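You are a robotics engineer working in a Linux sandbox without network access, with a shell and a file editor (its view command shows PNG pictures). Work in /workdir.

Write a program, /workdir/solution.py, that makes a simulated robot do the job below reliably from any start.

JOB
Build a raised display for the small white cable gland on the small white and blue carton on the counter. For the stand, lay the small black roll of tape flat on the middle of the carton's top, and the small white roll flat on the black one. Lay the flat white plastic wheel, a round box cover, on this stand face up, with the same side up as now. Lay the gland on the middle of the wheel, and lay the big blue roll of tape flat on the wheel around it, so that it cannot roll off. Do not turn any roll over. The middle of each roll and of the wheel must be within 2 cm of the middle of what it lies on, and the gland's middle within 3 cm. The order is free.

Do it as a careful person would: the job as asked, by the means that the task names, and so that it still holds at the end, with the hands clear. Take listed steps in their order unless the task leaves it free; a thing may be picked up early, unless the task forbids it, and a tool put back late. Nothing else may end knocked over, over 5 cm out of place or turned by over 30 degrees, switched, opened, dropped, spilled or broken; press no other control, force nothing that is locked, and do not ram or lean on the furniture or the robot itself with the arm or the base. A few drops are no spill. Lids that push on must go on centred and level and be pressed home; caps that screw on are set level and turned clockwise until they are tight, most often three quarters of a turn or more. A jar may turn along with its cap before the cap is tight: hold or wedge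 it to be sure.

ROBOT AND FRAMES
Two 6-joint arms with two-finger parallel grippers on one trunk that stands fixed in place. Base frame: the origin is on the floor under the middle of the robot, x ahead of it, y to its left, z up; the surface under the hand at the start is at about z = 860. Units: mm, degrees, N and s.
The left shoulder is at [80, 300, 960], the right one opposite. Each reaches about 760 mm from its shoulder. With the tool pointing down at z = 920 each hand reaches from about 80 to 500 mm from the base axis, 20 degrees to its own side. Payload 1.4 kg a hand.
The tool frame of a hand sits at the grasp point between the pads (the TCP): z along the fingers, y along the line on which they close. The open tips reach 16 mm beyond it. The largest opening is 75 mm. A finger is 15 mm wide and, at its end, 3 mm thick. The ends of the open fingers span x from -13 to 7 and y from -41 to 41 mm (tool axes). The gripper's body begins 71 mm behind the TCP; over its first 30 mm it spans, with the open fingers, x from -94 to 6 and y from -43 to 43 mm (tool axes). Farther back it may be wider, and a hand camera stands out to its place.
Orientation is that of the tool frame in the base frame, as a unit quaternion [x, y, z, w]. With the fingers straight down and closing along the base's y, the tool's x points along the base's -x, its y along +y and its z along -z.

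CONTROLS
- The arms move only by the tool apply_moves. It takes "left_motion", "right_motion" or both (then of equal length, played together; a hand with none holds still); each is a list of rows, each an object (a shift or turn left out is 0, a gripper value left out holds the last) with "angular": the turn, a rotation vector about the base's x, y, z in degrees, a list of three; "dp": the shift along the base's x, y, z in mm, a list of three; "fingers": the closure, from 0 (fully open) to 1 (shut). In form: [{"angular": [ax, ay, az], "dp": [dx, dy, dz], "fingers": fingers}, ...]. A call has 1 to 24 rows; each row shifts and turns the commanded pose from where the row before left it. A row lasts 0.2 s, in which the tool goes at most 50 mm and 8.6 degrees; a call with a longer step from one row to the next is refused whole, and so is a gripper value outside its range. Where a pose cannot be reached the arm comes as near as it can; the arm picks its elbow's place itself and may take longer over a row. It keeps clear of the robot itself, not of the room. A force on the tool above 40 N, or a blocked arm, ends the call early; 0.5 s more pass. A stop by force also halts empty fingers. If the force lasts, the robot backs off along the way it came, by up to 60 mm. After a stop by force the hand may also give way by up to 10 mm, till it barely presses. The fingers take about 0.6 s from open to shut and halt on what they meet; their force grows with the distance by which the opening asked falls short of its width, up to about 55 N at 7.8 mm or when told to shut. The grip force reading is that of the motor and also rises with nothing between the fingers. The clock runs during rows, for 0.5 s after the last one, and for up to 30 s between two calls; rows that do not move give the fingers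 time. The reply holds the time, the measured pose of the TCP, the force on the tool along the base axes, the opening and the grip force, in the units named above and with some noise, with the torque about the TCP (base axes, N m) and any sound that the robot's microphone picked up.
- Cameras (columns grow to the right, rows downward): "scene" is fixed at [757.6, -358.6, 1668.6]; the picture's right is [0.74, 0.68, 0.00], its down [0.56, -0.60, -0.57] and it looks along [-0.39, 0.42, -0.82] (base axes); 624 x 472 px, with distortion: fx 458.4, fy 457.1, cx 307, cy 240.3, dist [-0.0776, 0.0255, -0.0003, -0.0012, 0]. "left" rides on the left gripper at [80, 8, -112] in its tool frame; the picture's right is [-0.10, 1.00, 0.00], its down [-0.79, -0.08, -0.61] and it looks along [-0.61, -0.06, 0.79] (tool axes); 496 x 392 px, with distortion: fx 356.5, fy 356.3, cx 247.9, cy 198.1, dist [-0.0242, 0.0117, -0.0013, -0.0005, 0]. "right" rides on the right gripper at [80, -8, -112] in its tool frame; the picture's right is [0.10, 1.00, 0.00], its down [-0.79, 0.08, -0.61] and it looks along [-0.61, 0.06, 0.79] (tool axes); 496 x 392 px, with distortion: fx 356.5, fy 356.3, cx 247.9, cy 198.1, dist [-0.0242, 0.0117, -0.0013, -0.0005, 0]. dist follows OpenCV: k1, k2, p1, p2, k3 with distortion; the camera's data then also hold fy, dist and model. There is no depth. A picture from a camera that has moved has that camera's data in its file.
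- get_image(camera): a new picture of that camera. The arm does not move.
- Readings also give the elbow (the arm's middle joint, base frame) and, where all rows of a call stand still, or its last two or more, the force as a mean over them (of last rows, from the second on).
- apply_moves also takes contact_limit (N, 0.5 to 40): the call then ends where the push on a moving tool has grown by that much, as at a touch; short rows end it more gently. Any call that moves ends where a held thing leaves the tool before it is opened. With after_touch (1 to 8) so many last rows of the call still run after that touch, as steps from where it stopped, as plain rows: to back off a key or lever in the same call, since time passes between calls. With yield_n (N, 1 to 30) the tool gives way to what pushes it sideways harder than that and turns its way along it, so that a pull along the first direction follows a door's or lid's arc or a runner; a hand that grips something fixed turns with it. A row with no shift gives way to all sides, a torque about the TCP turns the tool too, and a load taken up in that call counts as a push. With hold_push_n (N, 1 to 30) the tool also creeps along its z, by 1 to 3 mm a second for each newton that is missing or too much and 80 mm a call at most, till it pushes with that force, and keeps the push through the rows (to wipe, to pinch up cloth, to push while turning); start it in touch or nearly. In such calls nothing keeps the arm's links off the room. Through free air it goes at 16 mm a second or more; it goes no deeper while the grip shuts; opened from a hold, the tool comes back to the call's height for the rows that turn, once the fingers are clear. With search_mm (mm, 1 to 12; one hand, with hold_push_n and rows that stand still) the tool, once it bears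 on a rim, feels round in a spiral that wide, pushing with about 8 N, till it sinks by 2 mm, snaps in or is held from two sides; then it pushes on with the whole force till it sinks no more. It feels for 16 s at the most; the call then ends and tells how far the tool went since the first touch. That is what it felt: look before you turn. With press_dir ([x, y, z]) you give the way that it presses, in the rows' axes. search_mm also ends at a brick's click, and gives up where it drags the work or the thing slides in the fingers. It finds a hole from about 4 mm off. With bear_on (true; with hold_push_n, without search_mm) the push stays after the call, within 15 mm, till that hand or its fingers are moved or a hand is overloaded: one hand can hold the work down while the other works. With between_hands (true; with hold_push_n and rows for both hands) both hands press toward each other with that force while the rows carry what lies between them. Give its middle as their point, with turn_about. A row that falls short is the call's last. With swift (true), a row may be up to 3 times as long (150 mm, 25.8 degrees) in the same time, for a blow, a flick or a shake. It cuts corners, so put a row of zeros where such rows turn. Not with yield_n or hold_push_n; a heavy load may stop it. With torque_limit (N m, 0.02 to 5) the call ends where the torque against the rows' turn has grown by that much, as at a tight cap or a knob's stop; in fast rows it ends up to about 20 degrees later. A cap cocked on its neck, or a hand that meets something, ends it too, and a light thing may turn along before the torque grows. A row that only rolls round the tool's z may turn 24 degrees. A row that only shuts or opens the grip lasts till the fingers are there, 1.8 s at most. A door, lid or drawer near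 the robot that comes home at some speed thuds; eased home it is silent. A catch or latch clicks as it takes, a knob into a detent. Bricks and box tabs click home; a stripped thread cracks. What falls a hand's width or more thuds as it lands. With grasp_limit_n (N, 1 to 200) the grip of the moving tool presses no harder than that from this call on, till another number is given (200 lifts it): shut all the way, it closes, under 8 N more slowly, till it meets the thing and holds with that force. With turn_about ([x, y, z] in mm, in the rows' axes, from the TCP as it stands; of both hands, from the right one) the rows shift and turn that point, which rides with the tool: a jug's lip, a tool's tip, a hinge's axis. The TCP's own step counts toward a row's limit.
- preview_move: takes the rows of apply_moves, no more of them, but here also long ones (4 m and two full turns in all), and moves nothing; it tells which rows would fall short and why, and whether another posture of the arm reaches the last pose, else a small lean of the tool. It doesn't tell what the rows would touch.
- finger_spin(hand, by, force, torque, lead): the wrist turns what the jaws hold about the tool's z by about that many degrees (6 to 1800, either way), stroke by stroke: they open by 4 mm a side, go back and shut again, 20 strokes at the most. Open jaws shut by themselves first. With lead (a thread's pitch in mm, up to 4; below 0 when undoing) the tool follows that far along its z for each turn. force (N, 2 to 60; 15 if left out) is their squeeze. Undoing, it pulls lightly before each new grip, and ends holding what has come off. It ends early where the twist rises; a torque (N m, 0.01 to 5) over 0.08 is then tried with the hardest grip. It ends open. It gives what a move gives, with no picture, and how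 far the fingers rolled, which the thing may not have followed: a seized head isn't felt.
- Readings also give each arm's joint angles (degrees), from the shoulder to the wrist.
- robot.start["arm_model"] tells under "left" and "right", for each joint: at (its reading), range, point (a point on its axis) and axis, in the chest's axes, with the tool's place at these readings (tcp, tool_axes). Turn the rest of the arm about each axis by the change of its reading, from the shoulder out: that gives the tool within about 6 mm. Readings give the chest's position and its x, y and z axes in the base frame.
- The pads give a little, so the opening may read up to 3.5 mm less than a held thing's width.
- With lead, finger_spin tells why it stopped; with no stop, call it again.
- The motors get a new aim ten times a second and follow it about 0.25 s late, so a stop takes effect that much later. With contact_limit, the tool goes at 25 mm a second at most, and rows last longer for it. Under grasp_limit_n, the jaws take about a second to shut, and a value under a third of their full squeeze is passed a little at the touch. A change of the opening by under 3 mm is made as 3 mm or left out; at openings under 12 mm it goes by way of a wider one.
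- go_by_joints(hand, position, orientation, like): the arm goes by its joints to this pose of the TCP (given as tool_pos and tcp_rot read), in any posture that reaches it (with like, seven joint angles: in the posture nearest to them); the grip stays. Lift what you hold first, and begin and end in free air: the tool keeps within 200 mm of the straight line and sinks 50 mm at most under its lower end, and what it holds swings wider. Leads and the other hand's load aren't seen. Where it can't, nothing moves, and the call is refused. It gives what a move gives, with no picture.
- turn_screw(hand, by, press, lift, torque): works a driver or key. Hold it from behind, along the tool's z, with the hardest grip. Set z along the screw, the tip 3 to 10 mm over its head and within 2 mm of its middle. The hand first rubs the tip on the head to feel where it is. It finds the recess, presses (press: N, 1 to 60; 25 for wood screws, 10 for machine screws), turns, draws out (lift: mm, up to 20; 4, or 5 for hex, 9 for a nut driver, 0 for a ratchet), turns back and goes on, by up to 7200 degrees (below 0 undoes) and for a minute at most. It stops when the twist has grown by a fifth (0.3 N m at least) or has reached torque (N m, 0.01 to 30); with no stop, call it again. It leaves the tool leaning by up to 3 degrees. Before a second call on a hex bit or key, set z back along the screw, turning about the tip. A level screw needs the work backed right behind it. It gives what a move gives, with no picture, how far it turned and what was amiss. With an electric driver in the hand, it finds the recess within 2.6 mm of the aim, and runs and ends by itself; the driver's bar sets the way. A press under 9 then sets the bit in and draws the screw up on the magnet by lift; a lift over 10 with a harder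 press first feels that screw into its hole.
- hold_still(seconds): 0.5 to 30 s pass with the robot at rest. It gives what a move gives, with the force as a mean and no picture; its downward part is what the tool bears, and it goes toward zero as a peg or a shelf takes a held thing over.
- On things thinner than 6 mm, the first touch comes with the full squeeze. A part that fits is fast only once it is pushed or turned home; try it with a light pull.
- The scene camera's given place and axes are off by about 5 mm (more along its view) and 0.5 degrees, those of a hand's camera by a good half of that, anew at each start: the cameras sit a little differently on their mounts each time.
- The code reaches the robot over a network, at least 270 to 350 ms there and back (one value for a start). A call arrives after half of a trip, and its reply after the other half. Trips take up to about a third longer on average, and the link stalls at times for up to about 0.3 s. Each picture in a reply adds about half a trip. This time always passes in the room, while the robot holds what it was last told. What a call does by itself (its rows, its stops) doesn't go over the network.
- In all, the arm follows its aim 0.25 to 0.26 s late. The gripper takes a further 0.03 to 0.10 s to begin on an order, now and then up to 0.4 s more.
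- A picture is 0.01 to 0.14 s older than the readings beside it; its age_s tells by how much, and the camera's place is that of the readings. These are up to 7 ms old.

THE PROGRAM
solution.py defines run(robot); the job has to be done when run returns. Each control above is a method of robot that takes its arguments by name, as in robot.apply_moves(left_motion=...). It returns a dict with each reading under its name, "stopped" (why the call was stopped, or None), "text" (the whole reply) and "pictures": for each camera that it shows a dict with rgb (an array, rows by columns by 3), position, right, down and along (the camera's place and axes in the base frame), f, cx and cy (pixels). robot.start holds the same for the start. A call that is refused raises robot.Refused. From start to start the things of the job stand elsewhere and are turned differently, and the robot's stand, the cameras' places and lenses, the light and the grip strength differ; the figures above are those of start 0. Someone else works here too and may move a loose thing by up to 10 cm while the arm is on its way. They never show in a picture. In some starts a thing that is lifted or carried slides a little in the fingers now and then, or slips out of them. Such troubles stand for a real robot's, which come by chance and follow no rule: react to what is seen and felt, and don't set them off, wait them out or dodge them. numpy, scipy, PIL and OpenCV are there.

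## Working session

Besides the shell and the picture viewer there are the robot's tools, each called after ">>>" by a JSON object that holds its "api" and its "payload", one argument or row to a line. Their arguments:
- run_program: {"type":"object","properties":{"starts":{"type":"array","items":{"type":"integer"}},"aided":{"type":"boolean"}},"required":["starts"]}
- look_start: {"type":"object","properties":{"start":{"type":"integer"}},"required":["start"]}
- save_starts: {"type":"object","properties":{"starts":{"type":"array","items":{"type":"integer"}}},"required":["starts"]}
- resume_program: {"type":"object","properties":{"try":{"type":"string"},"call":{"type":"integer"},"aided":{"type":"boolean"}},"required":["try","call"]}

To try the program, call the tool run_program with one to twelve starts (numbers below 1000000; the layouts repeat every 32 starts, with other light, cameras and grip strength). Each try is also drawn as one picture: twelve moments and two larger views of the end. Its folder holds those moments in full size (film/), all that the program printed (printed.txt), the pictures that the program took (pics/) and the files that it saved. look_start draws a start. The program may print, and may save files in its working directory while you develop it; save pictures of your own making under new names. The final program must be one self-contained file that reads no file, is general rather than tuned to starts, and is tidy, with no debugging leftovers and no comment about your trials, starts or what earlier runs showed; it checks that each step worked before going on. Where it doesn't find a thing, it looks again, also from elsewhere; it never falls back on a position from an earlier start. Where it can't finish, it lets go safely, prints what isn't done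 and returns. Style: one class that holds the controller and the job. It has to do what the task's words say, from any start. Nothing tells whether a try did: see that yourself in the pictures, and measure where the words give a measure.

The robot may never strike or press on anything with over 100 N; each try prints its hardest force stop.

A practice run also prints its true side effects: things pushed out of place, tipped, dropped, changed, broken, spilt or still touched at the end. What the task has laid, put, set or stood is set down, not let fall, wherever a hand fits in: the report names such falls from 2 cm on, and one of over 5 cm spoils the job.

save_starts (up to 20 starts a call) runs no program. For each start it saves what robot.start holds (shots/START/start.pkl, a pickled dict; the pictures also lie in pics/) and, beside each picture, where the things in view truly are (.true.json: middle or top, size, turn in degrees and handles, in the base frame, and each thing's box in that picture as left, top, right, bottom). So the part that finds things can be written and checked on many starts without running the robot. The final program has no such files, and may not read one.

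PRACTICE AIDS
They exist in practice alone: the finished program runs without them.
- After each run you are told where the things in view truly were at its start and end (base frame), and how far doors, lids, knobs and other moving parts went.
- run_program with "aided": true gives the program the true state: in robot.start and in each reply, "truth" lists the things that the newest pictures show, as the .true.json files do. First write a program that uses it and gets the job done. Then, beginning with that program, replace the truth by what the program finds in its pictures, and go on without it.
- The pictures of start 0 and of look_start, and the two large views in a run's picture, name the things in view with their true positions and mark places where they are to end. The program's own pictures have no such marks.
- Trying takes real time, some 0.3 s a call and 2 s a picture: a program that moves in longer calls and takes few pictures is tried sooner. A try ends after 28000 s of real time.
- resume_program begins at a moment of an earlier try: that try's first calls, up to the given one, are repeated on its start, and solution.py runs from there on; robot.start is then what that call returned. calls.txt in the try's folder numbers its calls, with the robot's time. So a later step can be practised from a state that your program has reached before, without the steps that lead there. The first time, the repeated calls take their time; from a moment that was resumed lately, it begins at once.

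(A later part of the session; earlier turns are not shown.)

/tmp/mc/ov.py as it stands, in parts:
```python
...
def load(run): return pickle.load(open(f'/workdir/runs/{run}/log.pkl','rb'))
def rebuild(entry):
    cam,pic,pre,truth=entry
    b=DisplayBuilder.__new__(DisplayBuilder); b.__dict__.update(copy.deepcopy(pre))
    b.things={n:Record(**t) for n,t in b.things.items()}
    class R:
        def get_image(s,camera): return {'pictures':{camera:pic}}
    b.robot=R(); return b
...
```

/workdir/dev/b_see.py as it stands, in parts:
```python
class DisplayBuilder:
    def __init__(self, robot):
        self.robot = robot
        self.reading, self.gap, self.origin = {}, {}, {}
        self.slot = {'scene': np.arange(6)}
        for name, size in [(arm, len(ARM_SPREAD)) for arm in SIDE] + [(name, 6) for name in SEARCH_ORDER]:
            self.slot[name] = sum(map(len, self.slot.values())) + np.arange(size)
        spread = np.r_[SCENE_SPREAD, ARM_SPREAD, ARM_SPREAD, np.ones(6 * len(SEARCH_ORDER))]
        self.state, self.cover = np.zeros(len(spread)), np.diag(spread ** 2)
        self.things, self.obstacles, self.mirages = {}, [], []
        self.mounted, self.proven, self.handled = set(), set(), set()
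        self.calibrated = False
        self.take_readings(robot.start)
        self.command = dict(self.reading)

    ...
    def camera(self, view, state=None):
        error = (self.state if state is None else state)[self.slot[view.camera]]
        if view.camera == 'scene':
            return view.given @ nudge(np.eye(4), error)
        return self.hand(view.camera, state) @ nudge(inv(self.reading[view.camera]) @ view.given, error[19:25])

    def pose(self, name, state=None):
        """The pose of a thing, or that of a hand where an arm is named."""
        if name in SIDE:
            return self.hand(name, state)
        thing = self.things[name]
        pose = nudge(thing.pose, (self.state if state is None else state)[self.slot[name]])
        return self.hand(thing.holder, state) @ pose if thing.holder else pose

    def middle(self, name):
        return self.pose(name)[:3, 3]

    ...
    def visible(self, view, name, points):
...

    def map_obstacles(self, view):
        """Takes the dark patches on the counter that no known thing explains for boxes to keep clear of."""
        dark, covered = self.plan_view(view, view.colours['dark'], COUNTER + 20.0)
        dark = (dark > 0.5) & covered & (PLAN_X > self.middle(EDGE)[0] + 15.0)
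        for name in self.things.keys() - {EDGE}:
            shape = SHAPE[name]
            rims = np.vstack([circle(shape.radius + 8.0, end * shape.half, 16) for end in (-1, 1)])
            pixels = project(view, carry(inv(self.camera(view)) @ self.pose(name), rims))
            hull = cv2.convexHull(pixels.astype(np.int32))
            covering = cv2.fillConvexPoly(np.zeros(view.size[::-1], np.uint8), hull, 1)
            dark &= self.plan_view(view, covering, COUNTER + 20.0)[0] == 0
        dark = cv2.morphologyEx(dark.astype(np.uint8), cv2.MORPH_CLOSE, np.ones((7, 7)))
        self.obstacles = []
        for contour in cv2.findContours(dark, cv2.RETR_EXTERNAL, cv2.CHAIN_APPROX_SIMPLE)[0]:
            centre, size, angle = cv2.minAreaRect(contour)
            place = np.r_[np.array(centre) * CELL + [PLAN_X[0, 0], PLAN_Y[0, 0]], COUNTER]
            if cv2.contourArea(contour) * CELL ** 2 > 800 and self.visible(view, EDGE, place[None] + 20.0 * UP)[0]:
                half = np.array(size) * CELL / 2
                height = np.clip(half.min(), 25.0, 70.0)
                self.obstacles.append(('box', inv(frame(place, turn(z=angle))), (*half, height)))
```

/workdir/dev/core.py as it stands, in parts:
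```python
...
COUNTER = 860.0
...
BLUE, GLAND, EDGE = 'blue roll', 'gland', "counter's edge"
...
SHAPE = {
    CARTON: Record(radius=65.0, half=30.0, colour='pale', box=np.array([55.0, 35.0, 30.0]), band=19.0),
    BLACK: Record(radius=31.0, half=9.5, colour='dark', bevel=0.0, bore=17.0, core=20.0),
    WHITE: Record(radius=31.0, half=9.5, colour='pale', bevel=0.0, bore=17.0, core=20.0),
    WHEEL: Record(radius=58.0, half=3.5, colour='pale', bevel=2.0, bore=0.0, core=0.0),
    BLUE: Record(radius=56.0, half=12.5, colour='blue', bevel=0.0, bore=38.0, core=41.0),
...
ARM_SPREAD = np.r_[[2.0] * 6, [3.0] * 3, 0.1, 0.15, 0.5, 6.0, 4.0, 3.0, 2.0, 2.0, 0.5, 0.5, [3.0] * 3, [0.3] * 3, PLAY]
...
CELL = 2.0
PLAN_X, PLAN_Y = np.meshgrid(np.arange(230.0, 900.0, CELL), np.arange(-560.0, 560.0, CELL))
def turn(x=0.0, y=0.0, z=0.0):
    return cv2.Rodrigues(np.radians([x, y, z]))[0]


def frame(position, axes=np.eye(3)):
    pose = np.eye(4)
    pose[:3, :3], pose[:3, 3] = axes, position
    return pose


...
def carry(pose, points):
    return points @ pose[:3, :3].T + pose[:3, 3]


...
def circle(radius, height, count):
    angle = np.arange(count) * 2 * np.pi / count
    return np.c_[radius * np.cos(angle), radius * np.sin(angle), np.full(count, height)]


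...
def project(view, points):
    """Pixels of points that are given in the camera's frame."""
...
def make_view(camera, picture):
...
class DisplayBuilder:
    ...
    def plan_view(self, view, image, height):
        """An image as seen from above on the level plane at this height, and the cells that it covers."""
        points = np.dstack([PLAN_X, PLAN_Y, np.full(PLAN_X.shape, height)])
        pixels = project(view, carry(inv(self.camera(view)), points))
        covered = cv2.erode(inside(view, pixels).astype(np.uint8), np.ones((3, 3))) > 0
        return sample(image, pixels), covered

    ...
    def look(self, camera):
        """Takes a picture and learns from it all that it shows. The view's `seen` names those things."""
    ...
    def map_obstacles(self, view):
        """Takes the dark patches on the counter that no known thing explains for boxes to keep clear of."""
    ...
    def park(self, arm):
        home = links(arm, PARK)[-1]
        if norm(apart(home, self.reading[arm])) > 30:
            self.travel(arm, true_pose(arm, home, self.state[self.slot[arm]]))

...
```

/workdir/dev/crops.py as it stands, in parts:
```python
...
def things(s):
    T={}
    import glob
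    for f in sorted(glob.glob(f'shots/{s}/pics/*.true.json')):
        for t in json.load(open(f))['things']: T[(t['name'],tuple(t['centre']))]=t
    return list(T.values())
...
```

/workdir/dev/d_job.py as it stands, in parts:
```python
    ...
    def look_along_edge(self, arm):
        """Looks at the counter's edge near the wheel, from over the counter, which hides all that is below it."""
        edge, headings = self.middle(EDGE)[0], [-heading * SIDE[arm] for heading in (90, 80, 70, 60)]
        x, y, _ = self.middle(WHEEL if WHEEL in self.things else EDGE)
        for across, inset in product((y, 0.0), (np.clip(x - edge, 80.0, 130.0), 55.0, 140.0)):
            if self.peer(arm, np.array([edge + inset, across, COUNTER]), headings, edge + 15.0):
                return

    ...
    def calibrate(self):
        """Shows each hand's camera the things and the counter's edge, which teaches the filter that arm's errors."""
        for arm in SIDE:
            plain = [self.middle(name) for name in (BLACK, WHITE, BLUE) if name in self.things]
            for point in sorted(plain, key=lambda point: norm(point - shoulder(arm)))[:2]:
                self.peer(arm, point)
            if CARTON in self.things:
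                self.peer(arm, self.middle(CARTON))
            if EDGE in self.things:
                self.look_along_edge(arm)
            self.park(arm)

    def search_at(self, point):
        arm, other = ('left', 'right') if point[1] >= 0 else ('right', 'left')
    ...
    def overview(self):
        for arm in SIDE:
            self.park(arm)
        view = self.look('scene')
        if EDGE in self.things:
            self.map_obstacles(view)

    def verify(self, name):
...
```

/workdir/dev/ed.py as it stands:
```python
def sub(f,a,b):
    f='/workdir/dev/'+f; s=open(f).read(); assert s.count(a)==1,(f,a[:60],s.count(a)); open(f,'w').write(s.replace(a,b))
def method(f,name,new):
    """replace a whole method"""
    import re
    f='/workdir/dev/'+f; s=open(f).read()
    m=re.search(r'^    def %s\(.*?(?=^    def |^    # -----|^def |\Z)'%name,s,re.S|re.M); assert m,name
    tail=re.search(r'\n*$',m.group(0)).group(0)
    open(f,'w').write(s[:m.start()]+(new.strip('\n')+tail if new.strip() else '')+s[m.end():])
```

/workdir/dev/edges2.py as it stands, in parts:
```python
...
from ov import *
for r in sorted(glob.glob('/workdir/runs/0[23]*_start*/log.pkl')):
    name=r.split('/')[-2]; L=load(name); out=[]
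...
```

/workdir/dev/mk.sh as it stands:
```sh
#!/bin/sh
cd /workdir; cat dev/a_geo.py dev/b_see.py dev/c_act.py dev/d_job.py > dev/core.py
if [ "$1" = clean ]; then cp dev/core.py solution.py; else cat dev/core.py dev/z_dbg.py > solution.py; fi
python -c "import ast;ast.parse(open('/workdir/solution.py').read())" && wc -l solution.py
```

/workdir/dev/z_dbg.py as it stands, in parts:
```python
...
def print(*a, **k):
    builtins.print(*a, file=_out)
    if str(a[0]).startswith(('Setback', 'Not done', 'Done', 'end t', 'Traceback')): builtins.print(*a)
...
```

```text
truly, parts that move: remote rewind button slides from 0 (shut) to 1 (open) mm: -0 at the start, -0 to -0 on the way, -0 at the end; remote play button slides from 0 (shut) to 1 (open) mm: -0 at the start, -0 to -0 on the way, -0 at the end; remote forward button slides from 0 (shut) to 1 (open) mm: -0 at the start, -0 to -0 on the way, -0 at the end; remote minus button slides from 0 (shut) to 1 (open) mm: -0 at the start, -0 to -0 on the way, -0 at the end; remote zero button slides from 0 (shut) to 1 (open) mm: -0 at the start, -0 to -0 on the way, -0 at the end; remote plus button slides from 0 (shut) to 1 (open) mm: -0 at the start, -0 to -0 on the way, -0 at the end; remote seven button slides from 0 (shut) to 1 (open) mm: -0 at the start, -0 to -0 on the way, -0 at the end; remote eight button slides from 0 (shut) to 1 (open) mm: -0 at the start, -0 to -0 on the way, -0 at the end
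Done. Off the middle: black roll 5 mm, white roll 2 mm, wheel 1 mm, blue roll 2 mm, gland 6 mm.

start 230: the program ran to its end; ended at 426 s after 233 calls; force stops 0; side effects: none; picture: runs/033_start230/film.png
truly, at the start (base frame, mm): insulating tape middle [435.0, 122.0, 869.0], turned 2.0 degrees; network plug box middle [577.0, 100.0, 890.0], turned 38.0 degrees; insulating tape middle [453.0, 279.0, 869.0], turned -118.0 degrees; white junction box cover middle [420.0, -70.0, 863.0], turned -90.0 degrees; cable gland middle [568.0, 250.0, 870.0], turned -91.0 degrees; masking tape middle [646.0, -177.0, 872.0], turned 169.0 degrees; remote rewind button middle [499.0, -341.0, 882.0], slid to -0.0 (shut 0.0, open 1.0); remote play button middle [499.0, -354.0, 882.0], slid to -0.0 (shut 0.0, open 1.0); remote forward button middle [499.0, -367.0, 882.0], slid to -0.0 (shut 0.0, open 1.0); remote minus button middle [512.0, -342.0, 882.0], slid to -0.0 (shut 0.0, open 1.0); remote zero button middle [512.0, -354.0, 882.0], slid to -0.0 (shut 0.0, open 1.0); remote plus button middle [512.0, -367.0, 882.0], slid to -0.0 (shut 0.0, open 1.0); remote seven button middle [525.0, -342.0, 882.0], slid to -0.0 (shut 0.0, open 1.0); remote eight button middle [525.0, -355.0, 882.0], slid to -0.0 (shut 0.0, open 1.0); remote nine button middle [525.0, -368.0, 882.0], slid to -0.0 (shut 0.0, open 1.0); remote four button middle [538.0, -342.0, 882.0], slid to -0.0 (shut 0.0, open 1.0)
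truly, at the end (base frame, mm): network plug box middle [577.0, 100.0, 890.0], turned 38.0 degrees; white junction box cover middle [581.0, 100.0, 961.0], turned -52.0 degrees; cable gland middle [593.0, 96.0, 974.0], turned -112.0 degrees; masking tape middle [580.0, 101.0, 977.0], turned -145.0 degrees; remote forward button middle [499.0, -367.0, 882.0], slid to -0.0 (shut 0.0, open 1.0); remote play button middle [499.0, -354.0, 882.0], slid to -0.0 (shut 0.0, open 1.0); remote plus button middle [512.0, -367.0, 882.0], slid to -0.0 (shut 0.0, open 1.0); remote rewind button middle [499.0, -341.0, 882.0], slid to -0.0 (shut 0.0, open 1.0); remote zero button middle [512.0, -354.0, 882.0], slid to -0.0 (shut 0.0, open 1.0); remote nine button middle [525.0, -368.0, 882.0], slid to -0.0 (shut 0.0, open 1.0); remote minus button middle [512.0, -342.0, 882.0], slid to -0.0 (shut 0.0, open 1.0); remote eight button middle [525.0, -355.0, 882.0], slid to -0.0 (shut 0.0, open 1.0); remote six button middle [538.0, -368.0, 882.0], slid to -0.0 (shut 0.0, open 1.0); remote seven button middle [525.0, -342.0, 882.0], slid to -0.0 (shut 0.0, open 1.0); remote five button middle [538.0, -355.0, 882.0], slid to -0.0 (shut 0.0, open 1.0); remote three button middle [551.0, -369.0, 882.0], slid to -0.0 (shut 0.0, open 1.0)
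truly, parts that move: remote rewind button slides from 0 (shut) to 1 (open) mm: -0 at the start, -0 to -0 on the way, -0 at the end; remote play button slides from 0 (shut) to 1 (open) mm: -0 at the start, -0 to -0 on the way, -0 at the end; remote forward button slides from 0 (shut) to 1 (open) mm: -0 at the start, -0 to -0 on the way, -0 at the end; remote minus button slides from 0 (shut) to 1 (open) mm: -0 at the start, -0 to -0 on the way, -0 at the end; remote zero button slides from 0 (shut) to 1 (open) mm: -0 at the start, -0 to -0 on the way, -0 at the end; remote plus button slides from 0 (shut) to 1 (open) mm: -0 at the start, -0 to -0 on the way, -0 at the end; remote seven button slides from 0 (shut) to 1 (open) mm: -0 at the start, -0 to -0 on the way, -0 at the end; remote eight button slides from 0 (shut) to 1 (open) mm: -0 at the start, -0 to -0 on the way, -0 at the end
Done. Off the middle: black roll 6 mm, white roll 3 mm, wheel 2 mm, blue roll 1 mm, gland 5 mm.

start 239: the program ran to its end; ended at 469 s after 254 calls; force stops 0; side effects: none; picture: runs/033_start239/film.png
truly, at the start (base frame, mm): insulating tape middle [470.0, 72.0, 869.0], turned -75.0 degrees; network plug box middle [606.0, 3.0, 890.0], turned 15.0 degrees; insulating tape middle [537.0, 264.0, 869.0], turned 73.0 degrees; white junction box cover middle [470.0, -120.0, 863.0], turned -90.0 degrees; cable gland middle [618.0, 200.0, 870.0], turned -91.0 degrees; masking tape middle [616.0, -262.0, 872.0], turned 160.0 degrees; gland nut middle [588.0, 201.0, 868.0], turned -91.0 degrees; remote control middle [605.0, -406.0, 871.0], turned -92.0 degrees; remote all views button middle [630.0, -407.0, 882.0], slid to -0.0 (shut 0.0, open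 2.0); left cupboard left door middle [422.0, 342.0, 448.0], turned to 0.0 degrees (shut 0.0, open 95.0)
truly, at the end (base frame, mm): insulating tape middle [609.0, 5.0, 929.0], turned -88.0 degrees; network plug box middle [606.0, 3.0, 890.0], turned 16.0 degrees; white junction box cover middle [608.0, 3.0, 961.0], turned -59.0 degrees; cable gland middle [618.0, 1.0, 974.0], turned -118.0 degrees; masking tape middle [611.0, 5.0, 977.0], turned -173.0 degrees; remote forward button middle [549.0, -417.0, 882.0], slid to -0.0 (shut 0.0, open 1.0); remote plus button middle [562.0, -417.0, 882.0], slid to -0.0 (shut 0.0, open 1.0); remote control middle [605.0, -406.0, 871.0], turned -92.0 degrees; first camera lead middle [-110.0, -564.0, 948.0]; first dome camera eyeball middle [-68.0, -702.0, 994.0], turned to 40.0 degrees (shut 0.0, open 75.0); first dome camera hood middle [-68.0, -702.0, 994.0], turned -90.0 degrees; first dome camera middle [-68.0, -702.0, 953.0], turned -90.0 degrees; remote all views button middle [630.0, -407.0, 882.0], slid to -0.0 (shut 0.0, open 2.0); second camera power socket middle [-24.0, -834.0, 950.0], turned -160.0 degrees; first camera lead splitter middle [-178.0, -511.0, 950.0], turned -75.0 degrees
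truly, parts that move: remote all views button slides from 0 (shut) to 2 (open) mm: -0 at the start, -0 to -0 on the way, -0 at the end; left cupboard left door turns from 0 (shut) to 95 (open) degrees: 0 at the start, 0 to 0 on the way, 0 at the end; first dome camera eyeball turns from 0 (shut) to 75 (open) degrees: 40 at the start, 40 to 40 on the way, 40 at the end; first dome camera lens barrel turns from -175 (shut) to 175 (open) degrees: -0 at the start, -0 to -0 on the way, -0 at the end; remote play button slides from 0 (shut) to 1 (open) mm: -0 at the start, -0 to -0 on the way, -0 at the end; remote rewind button slides from 0 (shut) to 1 (open) mm: -0 at the start, -0 to -0 on the way, -0 at the end; remote minus button slides from 0 (shut) to 1 (open) mm: -0 at the start, -0 to -0 on the way, -0 at the end; remote one button slides from 0 (shut) to 1 (open) mm: -0 at the start, -0 to -0 on the way, -0 at the end
Done. Off the middle: black roll 3 mm, white roll 2 mm, wheel 1 mm, blue roll 4 mm, gland 4 mm.

start 244: the program ran to its end; ended at 480 s after 265 calls; force stops 0; side effects: none; picture: runs/033_start244/film.png
truly, at the start (base frame, mm): insulating tape middle [429.0, 6.0, 869.0], turned -162.0 degrees; network plug box middle [622.0, -32.0, 890.0], turned 23.0 degrees; insulating tape middle [432.0, 198.0, 869.0], turned 69.0 degrees; white junction box cover middle [420.0, -170.0, 863.0], turned -90.0 degrees; cable gland middle [568.0, 150.0, 870.0], turned -91.0 degrees; masking tape middle [668.0, -338.0, 872.0], turned -87.0 degrees; remote rewind button middle [499.0, -441.0, 882.0], slid to -0.0 (shut 0.0, open 1.0); remote minus button middle [512.0, -442.0, 882.0], slid to -0.0 (shut 0.0, open 1.0); remote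 play button middle [499.0, -454.0, 882.0], slid to -0.0 (shut 0.0, open 1.0); remote seven button middle [525.0, -442.0, 882.0], slid to -0.0 (shut 0.0, open 1.0); remote zero button middle [512.0, -454.0, 882.0], slid to -0.0 (shut 0.0, open 1.0); remote forward button middle [499.0, -467.0, 882.0], slid to -0.0 (shut 0.0, open 1.0); remote four button middle [538.0, -442.0, 882.0], slid to -0.0 (shut 0.0, open 1.0); remote eight button middle [525.0, -455.0, 882.0], slid to -0.0 (shut 0.0, open 1.0); remote plus button middle [512.0, -467.0, 882.0], slid to -0.0 (shut 0.0, open 1.0); gland nut middle [538.0, 151.0, 868.0], turned -91.0 degrees
truly, at the end (base frame, mm): insulating tape middle [626.0, -32.0, 929.0], turned -172.0 degrees; network plug box middle [622.0, -32.0, 890.0], turned 23.0 degrees; white junction box cover middle [625.0, -32.0, 961.0], turned -63.0 degrees; cable gland middle [634.0, -38.0, 975.0], turned -121.0 degrees; masking tape middle [625.0, -32.0, 977.0], turned -64.0 degrees; remote forward button middle [499.0, -467.0, 882.0], slid to -0.0 (shut 0.0, open 1.0); remote play button middle [499.0, -454.0, 882.0], slid to -0.0 (shut 0.0, open 1.0); remote rewind button middle [499.0, -441.0, 882.0], slid to -0.0 (shut 0.0, open 1.0); remote plus button middle [512.0, -467.0, 882.0], slid to -0.0 (shut 0.0, open 1.0); remote zero button middle [512.0, -454.0, 882.0], slid to -0.0 (shut 0.0, open 1.0); remote minus button middle [512.0, -442.0, 882.0], slid to -0.0 (shut 0.0, open 1.0); remote nine button middle [525.0, -468.0, 882.0], slid to -0.0 (shut 0.0, open 1.0); remote eight button middle [525.0, -455.0, 882.0], slid to -0.0 (shut 0.0, open 1.0); remote seven button middle [525.0, -442.0, 882.0], slid to -0.0 (shut 0.0, open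 1.0); remote six button middle [538.0, -468.0, 882.0], slid to -0.0 (shut 0.0, open 1.0); remote five button middle [538.0, -455.0, 882.0], slid to -0.0 (shut 0.0, open 1.0)
truly, parts that move: remote rewind button slides from 0 (shut) to 1 (open) mm: -0 at the start, -0 to -0 on the way, -0 at the end; remote minus button slides from 0 (shut) to 1 (open) mm: -0 at the start, -0 to -0 on the way, -0 at the end; remote play button slides from 0 (shut) to 1 (open) mm: -0 at the start, -0 to -0 on the way, -0 at the end; remote seven button slides from 0 (shut) to 1 (open) mm: -0 at the start, -0 to -0 on the way, -0 at the end; remote zero button slides from 0 (shut) to 1 (open) mm: -0 at the start, -0 to -0 on the way, -0 at the end; remote forward button slides from 0 (shut) to 1 (open) mm: -0 at the start, -0 to -0 on the way, -0 at the end; remote four button slides from 0 (shut) to 1 (open) mm: -0 at the start, -0 to -0 on the way, -0 at the end; remote eight button slides from 0 (shut) to 1 (open) mm: -0 at the start, -0 to -0 on the way, -0 at the end
Done. Off the middle: black roll 3 mm, white roll 2 mm, wheel 1 mm, blue roll 1 mm, gland 3 mm.

start 259: the program ran to its end; ended at 533 s after 273 calls; force stops 0; side effects: none; picture: runs/033_start259/film.png
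truly, at the start (base frame, mm): insulating tape middle [529.0, 107.0, 869.0], turned 126.0 degrees; network plug box middle [626.0, -6.0, 890.0], turned -167.0 degrees; insulating tape middle [441.0, 287.0, 869.0], turned 130.0 degrees; white junction box cover middle [420.0, -70.0, 863.0], turned -90.0 degrees; cable gland middle [568.0, 250.0, 870.0], turned -91.0 degrees; masking tape middle [665.0, -239.0, 872.0], turned 171.0 degrees; remote rewind button middle [499.0, -341.0, 882.0], slid to -0.0 (shut 0.0, open 1.0); remote play button middle [499.0, -354.0, 882.0], slid to -0.0 (shut 0.0, open 1.0); remote forward button middle [499.0, -367.0, 882.0], slid to -0.0 (shut 0.0, open 1.0); remote minus button middle [512.0, -342.0, 882.0], slid to -0.0 (shut 0.0, open 1.0); remote zero button middle [512.0, -354.0, 882.0], slid to -0.0 (shut 0.0, open 1.0); remote plus button middle [512.0, -367.0, 882.0], slid to -0.0 (shut 0.0, open 1.0); remote seven button middle [525.0, -342.0, 882.0], slid to -0.0 (shut 0.0, open 1.0); remote eight button middle [525.0, -355.0, 882.0], slid to -0.0 (shut 0.0, open 1.0); remote four button middle [538.0, -342.0, 882.0], slid to -0.0 (shut 0.0, open 1.0); gland nut middle [538.0, 251.0, 868.0], turned -91.0 degrees
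truly, at the end (base frame, mm): network plug box middle [626.0, -6.0, 890.0], turned -167.0 degrees; white junction box cover middle [627.0, -5.0, 961.0], turned -61.0 degrees; cable gland middle [637.0, -9.0, 974.0], turned -118.0 degrees; masking tape middle [628.0, -5.0, 977.0], turned -157.0 degrees; remote forward button middle [499.0, -367.0, 882.0], slid to -0.0 (shut 0.0, open 1.0); remote play button middle [499.0, -354.0, 882.0], slid to -0.0 (shut 0.0, open 1.0); remote plus button middle [512.0, -367.0, 882.0], slid to -0.0 (shut 0.0, open 1.0); remote rewind button middle [499.0, -341.0, 882.0], slid to -0.0 (shut 0.0, open 1.0); remote zero button middle [512.0, -354.0, 882.0], slid to -0.0 (shut 0.0, open 1.0); remote minus button middle [512.0, -342.0, 882.0], slid to -0.0 (shut 0.0, open 1.0); remote eight button middle [525.0, -355.0, 882.0], slid to -0.0 (shut 0.0, open 1.0); remote six button middle [538.0, -368.0, 882.0], slid to -0.0 (shut 0.0, open 1.0); remote seven button middle [525.0, -342.0, 882.0], slid to -0.0 (shut 0.0, open 1.0); remote five button middle [538.0, -355.0, 882.0], slid to -0.0 (shut 0.0, open 1.0); remote three button middle [551.0, -369.0, 882.0], slid to -0.0 (shut 0.0, open 1.0); remote four button middle [538.0, -342.0, 882.0], slid to -0.0 (shut 0.0, open 1.0)
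truly, parts that move: remote rewind button slides from 0 (shut) to 1 (open) mm: -0 at the start, -0 to -0 on the way, -0 at the end; remote play button slides from 0 (shut) to 1 (open) mm: -0 at the start, -0 to -0 on the way, -0 at the end; remote forward button slides from 0 (shut) to 1 (open) mm: -0 at the start, -0 to -0 on the way, -0 at the end; remote minus button slides from 0 (shut) to 1 (open) mm: -0 at the start, -0 to -0 on the way, -0 at the end; remote zero button slides from 0 (shut) to 1 (open) mm: -0 at the start, -0 to -0 on the way, -0 at the end; remote plus button slides from 0 (shut) to 1 (open) mm: -0 at the start, -0 to -0 on the way, -0 at the end; remote seven button slides from 0 (shut) to 1 (open) mm: -0 at the start, -0 to -0 on the way, -0 at the end; remote eight button slides from 0 (shut) to 1 (open) mm: -0 at the start, -0 to -0 on the way, -0 at the end
Done. Off the middle: black roll 4 mm, white roll 3 mm, wheel 2 mm, blue roll 1 mm, gland 2 mm.

start 274: the program ran to its end; ended at 589 s after 284 calls; force stops 0; side effects: none; picture: runs/033_start274/film.png
truly, at the start (base frame, mm): insulating tape middle [485.0, 132.0, 869.0], turned -49.0 degrees; network plug box middle [670.0, 17.0, 890.0], turned 19.0 degrees; insulating tape middle [498.0, 305.0, 869.0], turned 150.0 degrees; white junction box cover middle [470.0, -70.0, 863.0], turned -90.0 degrees; cable gland middle [618.0, 250.0, 870.0], turned -91.0 degrees; masking tape middle [619.0, -218.0, 872.0], turned 56.0 degrees; remote rewind button middle [549.0, -341.0, 882.0], slid to -0.0 (shut 0.0, open 1.0); remote play button middle [549.0, -354.0, 882.0], slid to -0.0 (shut 0.0, open 1.0); remote forward button middle [549.0, -367.0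, 882.0], slid to -0.0 (shut 0.0, open 1.0); remote minus button middle [562.0, -342.0, 882.0], slid to -0.0 (shut 0.0, open 1.0); remote zero button middle [562.0, -354.0, 882.0], slid to -0.0 (shut 0.0, open 1.0); remote plus button middle [562.0, -367.0, 882.0], slid to -0.0 (shut 0.0, open 1.0); remote seven button middle [575.0, -342.0, 882.0], slid to -0.0 (shut 0.0, open 1.0); remote eight button middle [575.0, -355.0, 882.0], slid to -0.0 (shut 0.0, open 1.0); remote nine button middle [575.0, -368.0, 882.0], slid to -0.0 (shut 0.0, open 1.0); gland nut middle [588.0, 251.0, 868.0], turned -91.0 degrees
truly, at the end (base frame, mm): insulating tape middle [673.0, 16.0, 929.0], turned -52.0 degrees; network plug box middle [670.0, 17.0, 890.0], turned 19.0 degrees; white junction box cover middle [673.0, 18.0, 961.0], turned -80.0 degrees; cable gland middle [683.0, 12.0, 974.0], turned -115.0 degrees; masking tape middle [673.0, 18.0, 977.0], turned 75.0 degrees; remote forward button middle [549.0, -367.0, 882.0], slid to -0.0 (shut 0.0, open 1.0); remote play button middle [549.0, -354.0, 882.0], slid to -0.0 (shut 0.0, open 1.0); remote plus button middle [562.0, -367.0, 882.0], slid to -0.0 (shut 0.0, open 1.0); remote rewind button middle [549.0, -341.0, 882.0], slid to -0.0 (shut 0.0, open 1.0); remote zero button middle [562.0, -354.0, 882.0], slid to -0.0 (shut 0.0, open 1.0); remote nine button middle [575.0, -368.0, 882.0], slid to -0.0 (shut 0.0, open 1.0); remote minus button middle [562.0, -342.0, 882.0], slid to -0.0 (shut 0.0, open 1.0); remote eight button middle [575.0, -355.0, 882.0], slid to -0.0 (shut 0.0, open 1.0); remote six button middle [588.0, -368.0, 882.0], slid to -0.0 (shut 0.0, open 1.0); remote seven button middle [575.0, -342.0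, 882.0], slid to -0.0 (shut 0.0, open 1.0); remote five button middle [588.0, -355.0, 882.0], slid to -0.0 (shut 0.0, open 1.0)
truly, parts that move: remote rewind button slides from 0 (shut) to 1 (open) mm: -0 at the start, -0 to -0 on the way, -0 at the end; remote play button slides from 0 (shut) to 1 (open) mm: -0 at the start, -0 to -0 on the way, -0 at the end; remote forward button slides from 0 (shut) to 1 (open) mm: -0 at the start, -0 to -0 on the way, -0 at the end; remote minus button slides from 0 (shut) to 1 (open) mm: -0 at the start, -0 to -0 on the way, -0 at the end; remote zero button slides from 0 (shut) to 1 (open) mm: -0 at the start, -0 to -0 on the way, -0 at the end; remote plus button slides from 0 (shut) to 1 (open) mm: -0 at the start, -0 to -0 on the way, -0 at the end; remote seven button slides from 0 (shut) to 1 (open) mm: -0 at the start, -0 to -0 on the way, -0 at the end; remote eight button slides from 0 (shut) to 1 (open) mm: -0 at the start, -0 to -0 on the way, -0 at the end
Done. Off the middle: black roll 3 mm, white roll 2 mm, wheel 3 mm, blue roll 2 mm, gland 5 mm.
```

```bash
cd /workdir; dev/mk.sh; cat dev/ov.py
```

```text
1548 solution.py
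"""overlay: python dev/ov.py RUN idx idx ... -> viz/ov.png"""
import sys,pickle,copy; sys.path.insert(0,'/workdir/dev')
from core import *
np.set_printoptions(precision=1,suppress=True,linewidth=200)
def load(run): return pickle.load(open(f'/workdir/runs/{run}/log.pkl','rb'))
def rebuild(entry):
    cam,pic,pre,truth=entry
    b=DisplayBuilder.__new__(DisplayBuilder); b.__dict__.update(copy.deepcopy(pre))
    b.things={n:Record(**t) for n,t in b.things.items()}
    class R:
        def get_image(s,camera): return {'pictures':{camera:pic}}
    b.robot=R(); return b
def draw(b,v,pic,S=2,marks=True):
    im=cv2.resize(pic['rgb'][...,::-1].copy(),None,fx=S,fy=S,interpolation=cv2.INTER_CUBIC)
    if not marks: return im
    C=inv(b.camera(v))
    def dots(P,c):
        for p in project(v,carry(C,P)): cv2.circle(im,(int((p[0]+.5)*S),int((p[1]+.5)*S)),1,c,-1)
    for n in b.things:
        m=b.model(v,n)
        if m: dots(carry(b.pose(n),m.points),(0,200,0) if n in v.seen else (0,0,255))
    if v.camera in SIDE:
        m=b.model(v,v.camera)
        if m: dots(carry(b.hand(v.camera),m.points),(0,255,255))
        dots(carry(b.hand(v.camera),np.vstack([(FINGER_POINTS+[0,b.gap[v.camera]/2,0])*[1,s,1] for s in(-1,1)])),(255,0,255))
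    return im
if __name__=='__main__':
    L=load(sys.argv[1]);ims=[]
    for a in sys.argv[2:]:
        marks=not a.endswith('n');i=int(a.rstrip('n'))
        b=rebuild(L[i]);v=b.look(L[i][0]);im=draw(b,v,L[i][1],2,marks);cv2.putText(im,a,(5,25),0,.8,(0,0,255),2)
        ims.append(cv2.resize(im,(992,784),interpolation=cv2.INTER_AREA))
    if len(ims)%2 and len(ims)>1: ims.append(ims[0]*0)
    out=ims[0] if len(ims)==1 else np.vstack([np.hstack(ims[i:i+2]) for i in range(0,len(ims),2)])
    cv2.imwrite('/workdir/viz/ov.png',out)
```

>>> {"api": "run_program", "payload": {
  "starts": [187]
}}

```text
start 187: the program ran to its end; ended at 862 s after 215 calls; force stops 0; side effects: none; picture: runs/034_start187/film.png
truly, at the start (base frame, mm): insulating tape middle [556.0, -20.0, 869.0], turned -55.0 degrees; network plug box middle [656.0, -72.0, 890.0], turned 97.0 degrees; insulating tape middle [431.0, 94.0, 869.0], turned -106.0 degrees; white junction box cover middle [470.0, -170.0, 863.0], turned -90.0 degrees; cable gland middle [618.0, 150.0, 870.0], turned -91.0 degrees; masking tape middle [693.0, -333.0, 872.0], turned -136.0 degrees; gland nut middle [588.0, 151.0, 868.0], turned -91.0 degrees; remote six button middle [588.0, -468.0, 882.0], slid to -0.0 (shut 0.0, open 1.0); remote control middle [605.0, -456.0, 871.0], turned -92.0 degrees; remote three button middle [601.0, -469.0, 882.0], slid to -0.0 (shut 0.0, open 1.0); remote all views button middle [630.0, -457.0, 882.0], slid to -0.0 (shut 0.0, open 2.0); remote power button middle [660.0, -447.0, 882.0], slid to -0.0 (shut 0.0, open 2.0); remote view button middle [660.0, -469.0, 882.0], slid to -0.0 (shut 0.0, open 2.0); left cupboard left door middle [422.0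, 292.0, 448.0], turned to 0.0 degrees (shut 0.0, open 95.0)
truly, at the end (base frame, mm): insulating tape middle [659.0, -72.0, 929.0], turned -64.0 degrees; network plug box middle [656.0, -72.0, 890.0], turned 97.0 degrees; insulating tape middle [658.0, -71.0, 948.0], turned -133.0 degrees; white junction box cover middle [654.0, -70.0, 961.0], turned -66.0 degrees; cable gland middle [618.0, 150.0, 870.0], turned -91.0 degrees; masking tape middle [693.0, -333.0, 872.0], turned -136.0 degrees; remote forward button middle [549.0, -467.0, 882.0], slid to -0.0 (shut 0.0, open 1.0); remote play button middle [549.0, -454.0, 882.0], slid to -0.0 (shut 0.0, open 1.0); remote rewind button middle [549.0, -441.0, 882.0], slid to -0.0 (shut 0.0, open 1.0); remote plus button middle [562.0, -467.0, 882.0], slid to -0.0 (shut 0.0, open 1.0); remote zero button middle [562.0, -454.0, 882.0], slid to -0.0 (shut 0.0, open 1.0); remote minus button middle [562.0, -442.0, 882.0], slid to -0.0 (shut 0.0, open 1.0); remote nine button middle [575.0, -468.0, 882.0], slid to -0.0 (shut 0.0, open 1.0); remote eight button middle [575.0, -455.0, 882.0], slid to -0.0 (shut 0.0, open 1.0); remote seven button middle [575.0, -442.0, 882.0], slid to -0.0 (shut 0.0, open 1.0); remote six button middle [588.0, -468.0, 882.0], slid to -0.0 (shut 0.0, open 1.0)
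truly, parts that move: remote six button slides from 0 (shut) to 1 (open) mm: -0 at the start, -0 to -0 on the way, -0 at the end; remote three button slides from 0 (shut) to 1 (open) mm: -0 at the start, -0 to -0 on the way, -0 at the end; remote all views button slides from 0 (shut) to 2 (open) mm: -0 at the start, -0 to -0 on the way, -0 at the end; remote power button slides from 0 (shut) to 2 (open) mm: -0 at the start, -0 to -0 on the way, -0 at the end; remote view button slides from 0 (shut) to 2 (open) mm: -0 at the start, -0 to -0 on the way, -0 at the end; left cupboard left door turns from 0 (shut) to 95 (open) degrees: 0 at the start, 0 to 0 on the way, 0 at the end; remote rewind button slides from 0 (shut) to 1 (open) mm: -0 at the start, -0 to -0 on the way, -0 at the end; remote eight button slides from 0 (shut) to 1 (open) mm: -0 at the start, -0 to -0 on the way, -0 at the end
Setback: no way was found to move the blue roll.
Setback: no way was found to move the blue roll.
Setback: no way was found to move the blue roll.
Setback: no way was found to move the blue roll.
Setback: no way was found to move the blue roll.
Setback: no way was found to move the blue roll.
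Setback: no way was found to move the blue roll.
Setback: no way was found to move the blue roll.
Setback: no way was found to move the blue roll.
Setback: no way was found to move the blue roll.
Not done: the blue roll is not in its place on the wheel.
Not done: the gland is not in its place on the wheel.
end t861 calls 215 cpu 483
```

```bash
cd /workdir; ls runs | tail -3; grep -v "settle\|drag" runs/034_start187/detail.txt | cut -c1-220 | sed -n '1,200p' | awk 'NR<=16 || /obst|PICK|RELEASE|Setback/' | head -50
```

```text
033_start259
033_start274
034_start187
  #0 c5 s ed+.81/.7 bu+.84/1.0 bk+.78/1.0 ca+.81/1.0 wt+.76/1.0 wh+.84/.6 3.4s
   obst [([836, 53], [155, 62, 62]), ([557, -367], [129, 133, 70])]
  #1 c7 l ed-.89/.3 bu-.00/.3 bk+.86/1.0 ca+.84/1.0 wt+.85/1.0 wh+.79/.8 2.4s
  #2 c9 l bu+.54/.7 bk+.88/1.0 ca+.83/1.0 wh+.83/.8 1.9s
  #3 c11 l bu+.88/1.0 ca+.87/.9 1.9s
  #4 c13 l ed+.99/.3 bu+.87/1.0 ca+.91/.4 wh+.81/.9 gl+.48/.6 1.9s
  #5 c18 r ed-.86/.4 bk+.82/1.0 wt+.87/1.0 0.5s
  #6 c20 r bk+.86/1.0 ca+.88/.9 wt+.92/.4 0.4s
  #7 c22 r bk+.89/.5 ca+.85/1.0 0.3s
  #8 c24 r ed+.98/.7 bk+.83/.9 ca+.80/.6 wt+.72/1.0 wh+.86/.9 gl-.28/1.0 2.2s
  #9 c27 r ed-.78/.5 bk+.81/1.0 ca+.81/.8 wt+.72/1.0 wh+.88/1.0 gl-.35/1.0 2.2s
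  #10 c29 s ed-.77/.7 bu+.84/1.0 bk+.79/1.0 ca+.81/1.0 wt+.75/1.0 wh+.89/.6 1.8s
   obst [([835, 52], [63, 156, 63]), ([551, -368], [135, 129, 70])]
  #11 c31 l bk+.86/.5 ca+.87/.7 gl+.86/1.0 1.9s
PICK c32 t100 black roll right at [567.6 -24.4 869.4] h28 p42
  #12 c36 r bk+.84/1.0 ca+.82/.5 gl+.66/1.0 0.6s
RELEASE c62 black roll at [669.9 -76.2 929.4] h20 p41
   obst [([834, 51], [62, 154, 62]), ([553, -366], [130, 135, 70])]
PICK c72 t188 white roll right at [442.2  90.9 869.6] h46 p42
RELEASE c98 white roll at [670.1 -75.9 950.7] h20 p38
   obst [([834, 50], [154, 64, 64]), ([553, -366], [132, 135, 70])]
   obst [([835, 49], [155, 63, 63]), ([553, -354], [144, 135, 70])]
PICK c137 t330 wheel left at [ 421.4 -175.5  863.5] h-60 p15
RELEASE c163 wheel at [668.7 -74.9 961.8] h-32 p0
   obst [([834, 50], [154, 64, 64]), ([552, -346], [134, 151, 70])]
Setback: no way was found to move the blue roll.
   obst [([835, 50], [154, 63, 63]), ([552, -345], [134, 150, 70])]
Setback: no way was found to move the blue roll.
   obst [([835, 49], [63, 155, 63]), ([552, -346], [134, 151, 70])]
Setback: no way was found to move the blue roll.
   obst [([834, 50], [154, 64, 64]), ([552, -346], [134, 151, 70])]
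Setback: no way was found to move the blue roll.
   obst [([835, 49], [155, 63, 63]), ([552, -345], [134, 152, 70])]
Setback: no way was found to move the blue roll.
   obst [([834, 50], [154, 64, 64]), ([552, -345], [134, 152, 70])]
Setback: no way was found to move the blue roll.
   obst [([835, 49], [63, 155, 63]), ([552, -345], [134, 152, 70])]
Setback: no way was found to move the blue roll.
   obst [([835, 49], [155, 63, 63]), ([552, -344], [134, 151, 70])]
Setback: no way was found to move the blue roll.
   obst [([835, 49], [155, 63, 63]), ([552, -344], [134, 151, 70])]
Setback: no way was found to move the blue roll.
   obst [([835, 50], [154, 63, 63]), ([552, -344], [134, 151, 70])]
Setback: no way was found to move the blue roll.
   obst [([835, 49], [155, 63, 63]), ([552, -345], [134, 152, 70])]
```

```bash
cd /workdir; grep -n "obst" runs/032_start123/detail.txt | cut -c1-260 | head -5; grep "PICK" runs/032_start123/detail.txt; tail -8 runs/034_start187/detail.txt | cut -c1-240
```

```text
2:   obst [([835, 56], [142, 63, 63]), ([612, -443], [31, 76, 31])]
30:   obst [([834, 57], [143, 64, 64]), ([613, -444], [31, 77, 31])]
50:   obst [([834, 57], [64, 143, 64]), ([612, -444], [31, 76, 31])]
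68:   obst [([834, 58], [142, 64, 64]), ([612, -443], [31, 76, 31])]
90:   obst [([834, 58], [142, 64, 64]), ([612, -443], [31, 76, 31])]
PICK c25 t66 black roll right at [564.3 -16.9 869.5] h29 p42
PICK c59 t127 white roll right at [437.4  96.8 869.7] h46 p42
PICK c124 t238 wheel left at [ 419.5 -171.4  863.5] h-30 p22
PICK c159 t311 blue roll right at [ 703.9 -329.4  872.3] h-3 p39
PICK c204 t389 gland left at [619.2 154.8 869.2] h-1 p39
  #61 c210 l bk+.85/.3 ca+.84/.6 wh+.89/.3 gl+.90/1.0 0.6s
Setback: no way was found to move the blue roll.
  #62 c212 s ed-.79/.7 bu+.86/1.0 ca+.71/.8 wh+.82/1.0 gl-.44/1.0 1.7s
   obst [([835, 49], [155, 63, 63]), ([552, -345], [134, 152, 70])]
  #63 c214 l bk+.86/.3 ca+.85/.6 wh+.88/.3 gl+.88/1.0 0.6s
Not done: the blue roll is not in its place on the wheel.
Not done: the gland is not in its place on the wheel.
end t861 calls 215 cpu 483
```

```bash
cd /workdir; cat > dev/dk.py <<'E'
import sys; sys.path.insert(0,'/workdir/dev')
from ov import *
L=load(sys.argv[1]); i=int(sys.argv[2]); b=rebuild(L[i]); v=b.look('scene'); b.map_obstacles(v)
im=L[i][1]['rgb'][...,::-1].copy(); m=im.copy(); m[v.colours['dark']>0.5]=(0,0,255)
pv,cov=b.plan_view(v,im,COUNTER+20); d=b.plan_view(v,v.colours['dark'],COUNTER+20)[0]>0.5
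pv=pv*cov[...,None]; pv[d&cov]=(pv[d&cov]*0.5+(0,0,120)).astype(np.uint8)
for k,into,size in b.obstacles:
    c=carry(inv(into),np.array([[-1,-1,0],[1,-1,0],[1,1,0],[-1,1,0]])*size)
    cv2.polylines(pv,[((c[:,:2]-[230,-560])/CELL).astype(np.int32)],True,(0,255,0))
pv=cv2.resize(pv,(282,472))
cv2.imwrite('/workdir/viz/dk.png',np.hstack([im,m,pv]))
light=im.mean(-1); print(np.percentile(light,[10,25,50,75,90]))
E
python dev/dk.py 034_start187 10
```

```text
[ 40.7  93.  148.  178.3 192.7]
```

View /workdir/viz/dk.png

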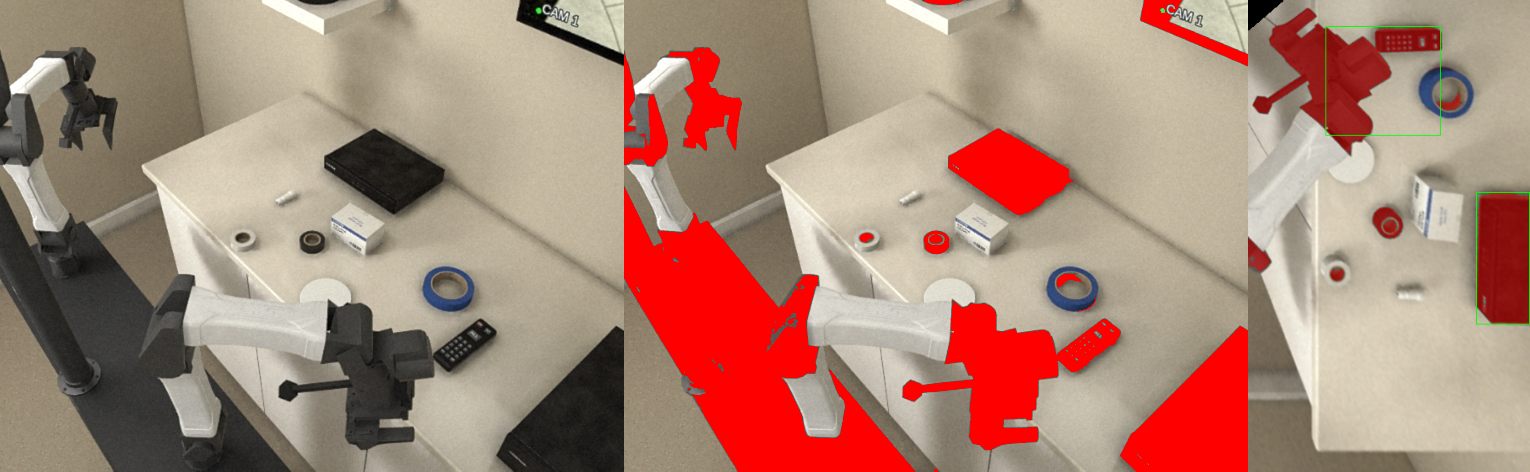

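```bash
cd /workdir/dev; cp b_see.py b_see.bak; python - <<'E'
from ed import *
method('b_see.py','map_obstacles','''    def map_obstacles(self, view):
        """Takes the dark patches on the counter that no arm or known thing explains for boxes to keep clear of."""
        if EDGE not in self.things:
            return
        height = COUNTER + 20.0
        dark, covered = self.plan_view(view, view.colours['dark'], height)
        cells = np.dstack([PLAN_X, PLAN_Y, np.full(PLAN_X.shape, height)])[2::5, 2::5]
        shown = self.visible(view, EDGE, cells.reshape(-1, 3)).reshape(cells.shape[:2]).astype(np.uint8)
        shown = cv2.resize(cv2.erode(shown, np.ones((5, 5))), dark.shape[::-1], interpolation=cv2.INTER_NEAREST)
        self.dark = np.where(covered & (shown > 0), dark > 0.5, self.dark) & (PLAN_X > self.middle(EDGE)[0] + 15.0)
        for name in self.things.keys() - {EDGE}:
            shape = SHAPE[name]
            rims = np.vstack([circle(shape.radius + 8.0, end * shape.half, 16) for end in (-1, 1)])
            pixels = project(view, carry(inv(self.camera(view)) @ self.pose(name), rims))
            hull = cv2.convexHull(pixels.astype(np.int32))
            covering = cv2.fillConvexPoly(np.zeros(view.size[::-1], np.uint8), hull, 1)
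            self.dark &= self.plan_view(view, covering, height)[0] == 0
        patches = cv2.morphologyEx(self.dark.astype(np.uint8), cv2.MORPH_CLOSE, np.ones((7, 7)))
        self.obstacles = []
        for contour in cv2.findContours(patches, cv2.RETR_EXTERNAL, cv2.CHAIN_APPROX_SIMPLE)[0]:
            if cv2.contourArea(contour) * CELL ** 2 > 800:
                centre, size, angle = cv2.minAreaRect(contour)
                place = np.r_[np.array(centre) * CELL + [PLAN_X[0, 0], PLAN_Y[0, 0]], COUNTER]
                half = np.array(size) * CELL / 2
                self.obstacles.append(('box', inv(frame(place, turn(z=angle))), (*half, np.clip(half.min(), 25, 70))))
''')
sub('b_see.py',"        self.things, self.obstacles, self.mirages = {}, [], []\n","        self.things, self.obstacles, self.mirages = {}, [], []\n        self.dark = np.zeros(PLAN_X.shape, bool)\n")
sub('d_job.py','''        view = self.look('scene')
        if EDGE in self.things:
            self.map_obstacles(view)
''','''        self.map_obstacles(self.look('scene'))
''')
sub('d_job.py','''                self.look_along_edge(arm)
            self.park(arm)
''','''                self.look_along_edge(arm)
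            self.map_obstacles(self.look('scene'))
            self.park(arm)
''')
E
cd ..; dev/mk.sh; cat > dev/dk2.py <<'E'
import sys,glob,time; sys.path.insert(0,'/workdir/dev')
from ov import *
from multiprocessing import Pool
def one(r):
    name=r.split('/')[-2]; L=load(name); out=[]; tiles=[]
    idx=[i for i,e in enumerate(L) if e[0]=='scene' and i+1<len(L) and not any(t['holder'] for t in e[2]['things'].values())]
    e=L[idx[0]]; b=rebuild(L[idx[0]+1]); b.reading=e[2]['reading']; b.gap=e[2]['gap']; b.dark=np.zeros(PLAN_X.shape,bool)
    if len(b.state)!=6+2*len(ARM_SPREAD)+42: return None
    v=make_view('scene',e[1]); t=time.process_time(); b.map_obstacles(v); t=time.process_time()-t
    im=e[1]['rgb'][...,::-1].copy(); pv,cov=b.plan_view(v,im,COUNTER+20); pv=pv*cov[...,None]
    pv[b.dark]=(pv[b.dark]*0.5+(0,0,120)).astype(np.uint8)
    for k,into,size in b.obstacles:
        c=carry(inv(into),np.array([[-1,-1,0],[1,-1,0],[1,1,0],[-1,1,0]])*size)
        cv2.polylines(pv,[((c[:,:2]-[230,-560])/CELL).astype(np.int32)],True,(0,255,0),2)
    cv2.putText(pv,name[9:],(5,550),0,1.2,(255,0,0),3)
    return cv2.resize(pv,(188,314),interpolation=cv2.INTER_AREA),t
if __name__=='__main__':
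    R=sorted(glob.glob('/workdir/runs/0[23]*_start*/log.pkl'))
    with Pool(4) as p: out=[o for o in p.map(one,R) if o]
    print(len(out),max(o[1] for o in out)); T=[o[0] for o in out][-27:]; T+=[T[0]*0]*(-len(T)%9)
    cv2.imwrite('/workdir/viz/dk.png',np.vstack([np.hstack(T[i:i+9]) for i in range(0,len(T),9)]))
E
timeout 500 python dev/dk2.py
```

```text
1553 solution.py
25 0.4451220619999998
```

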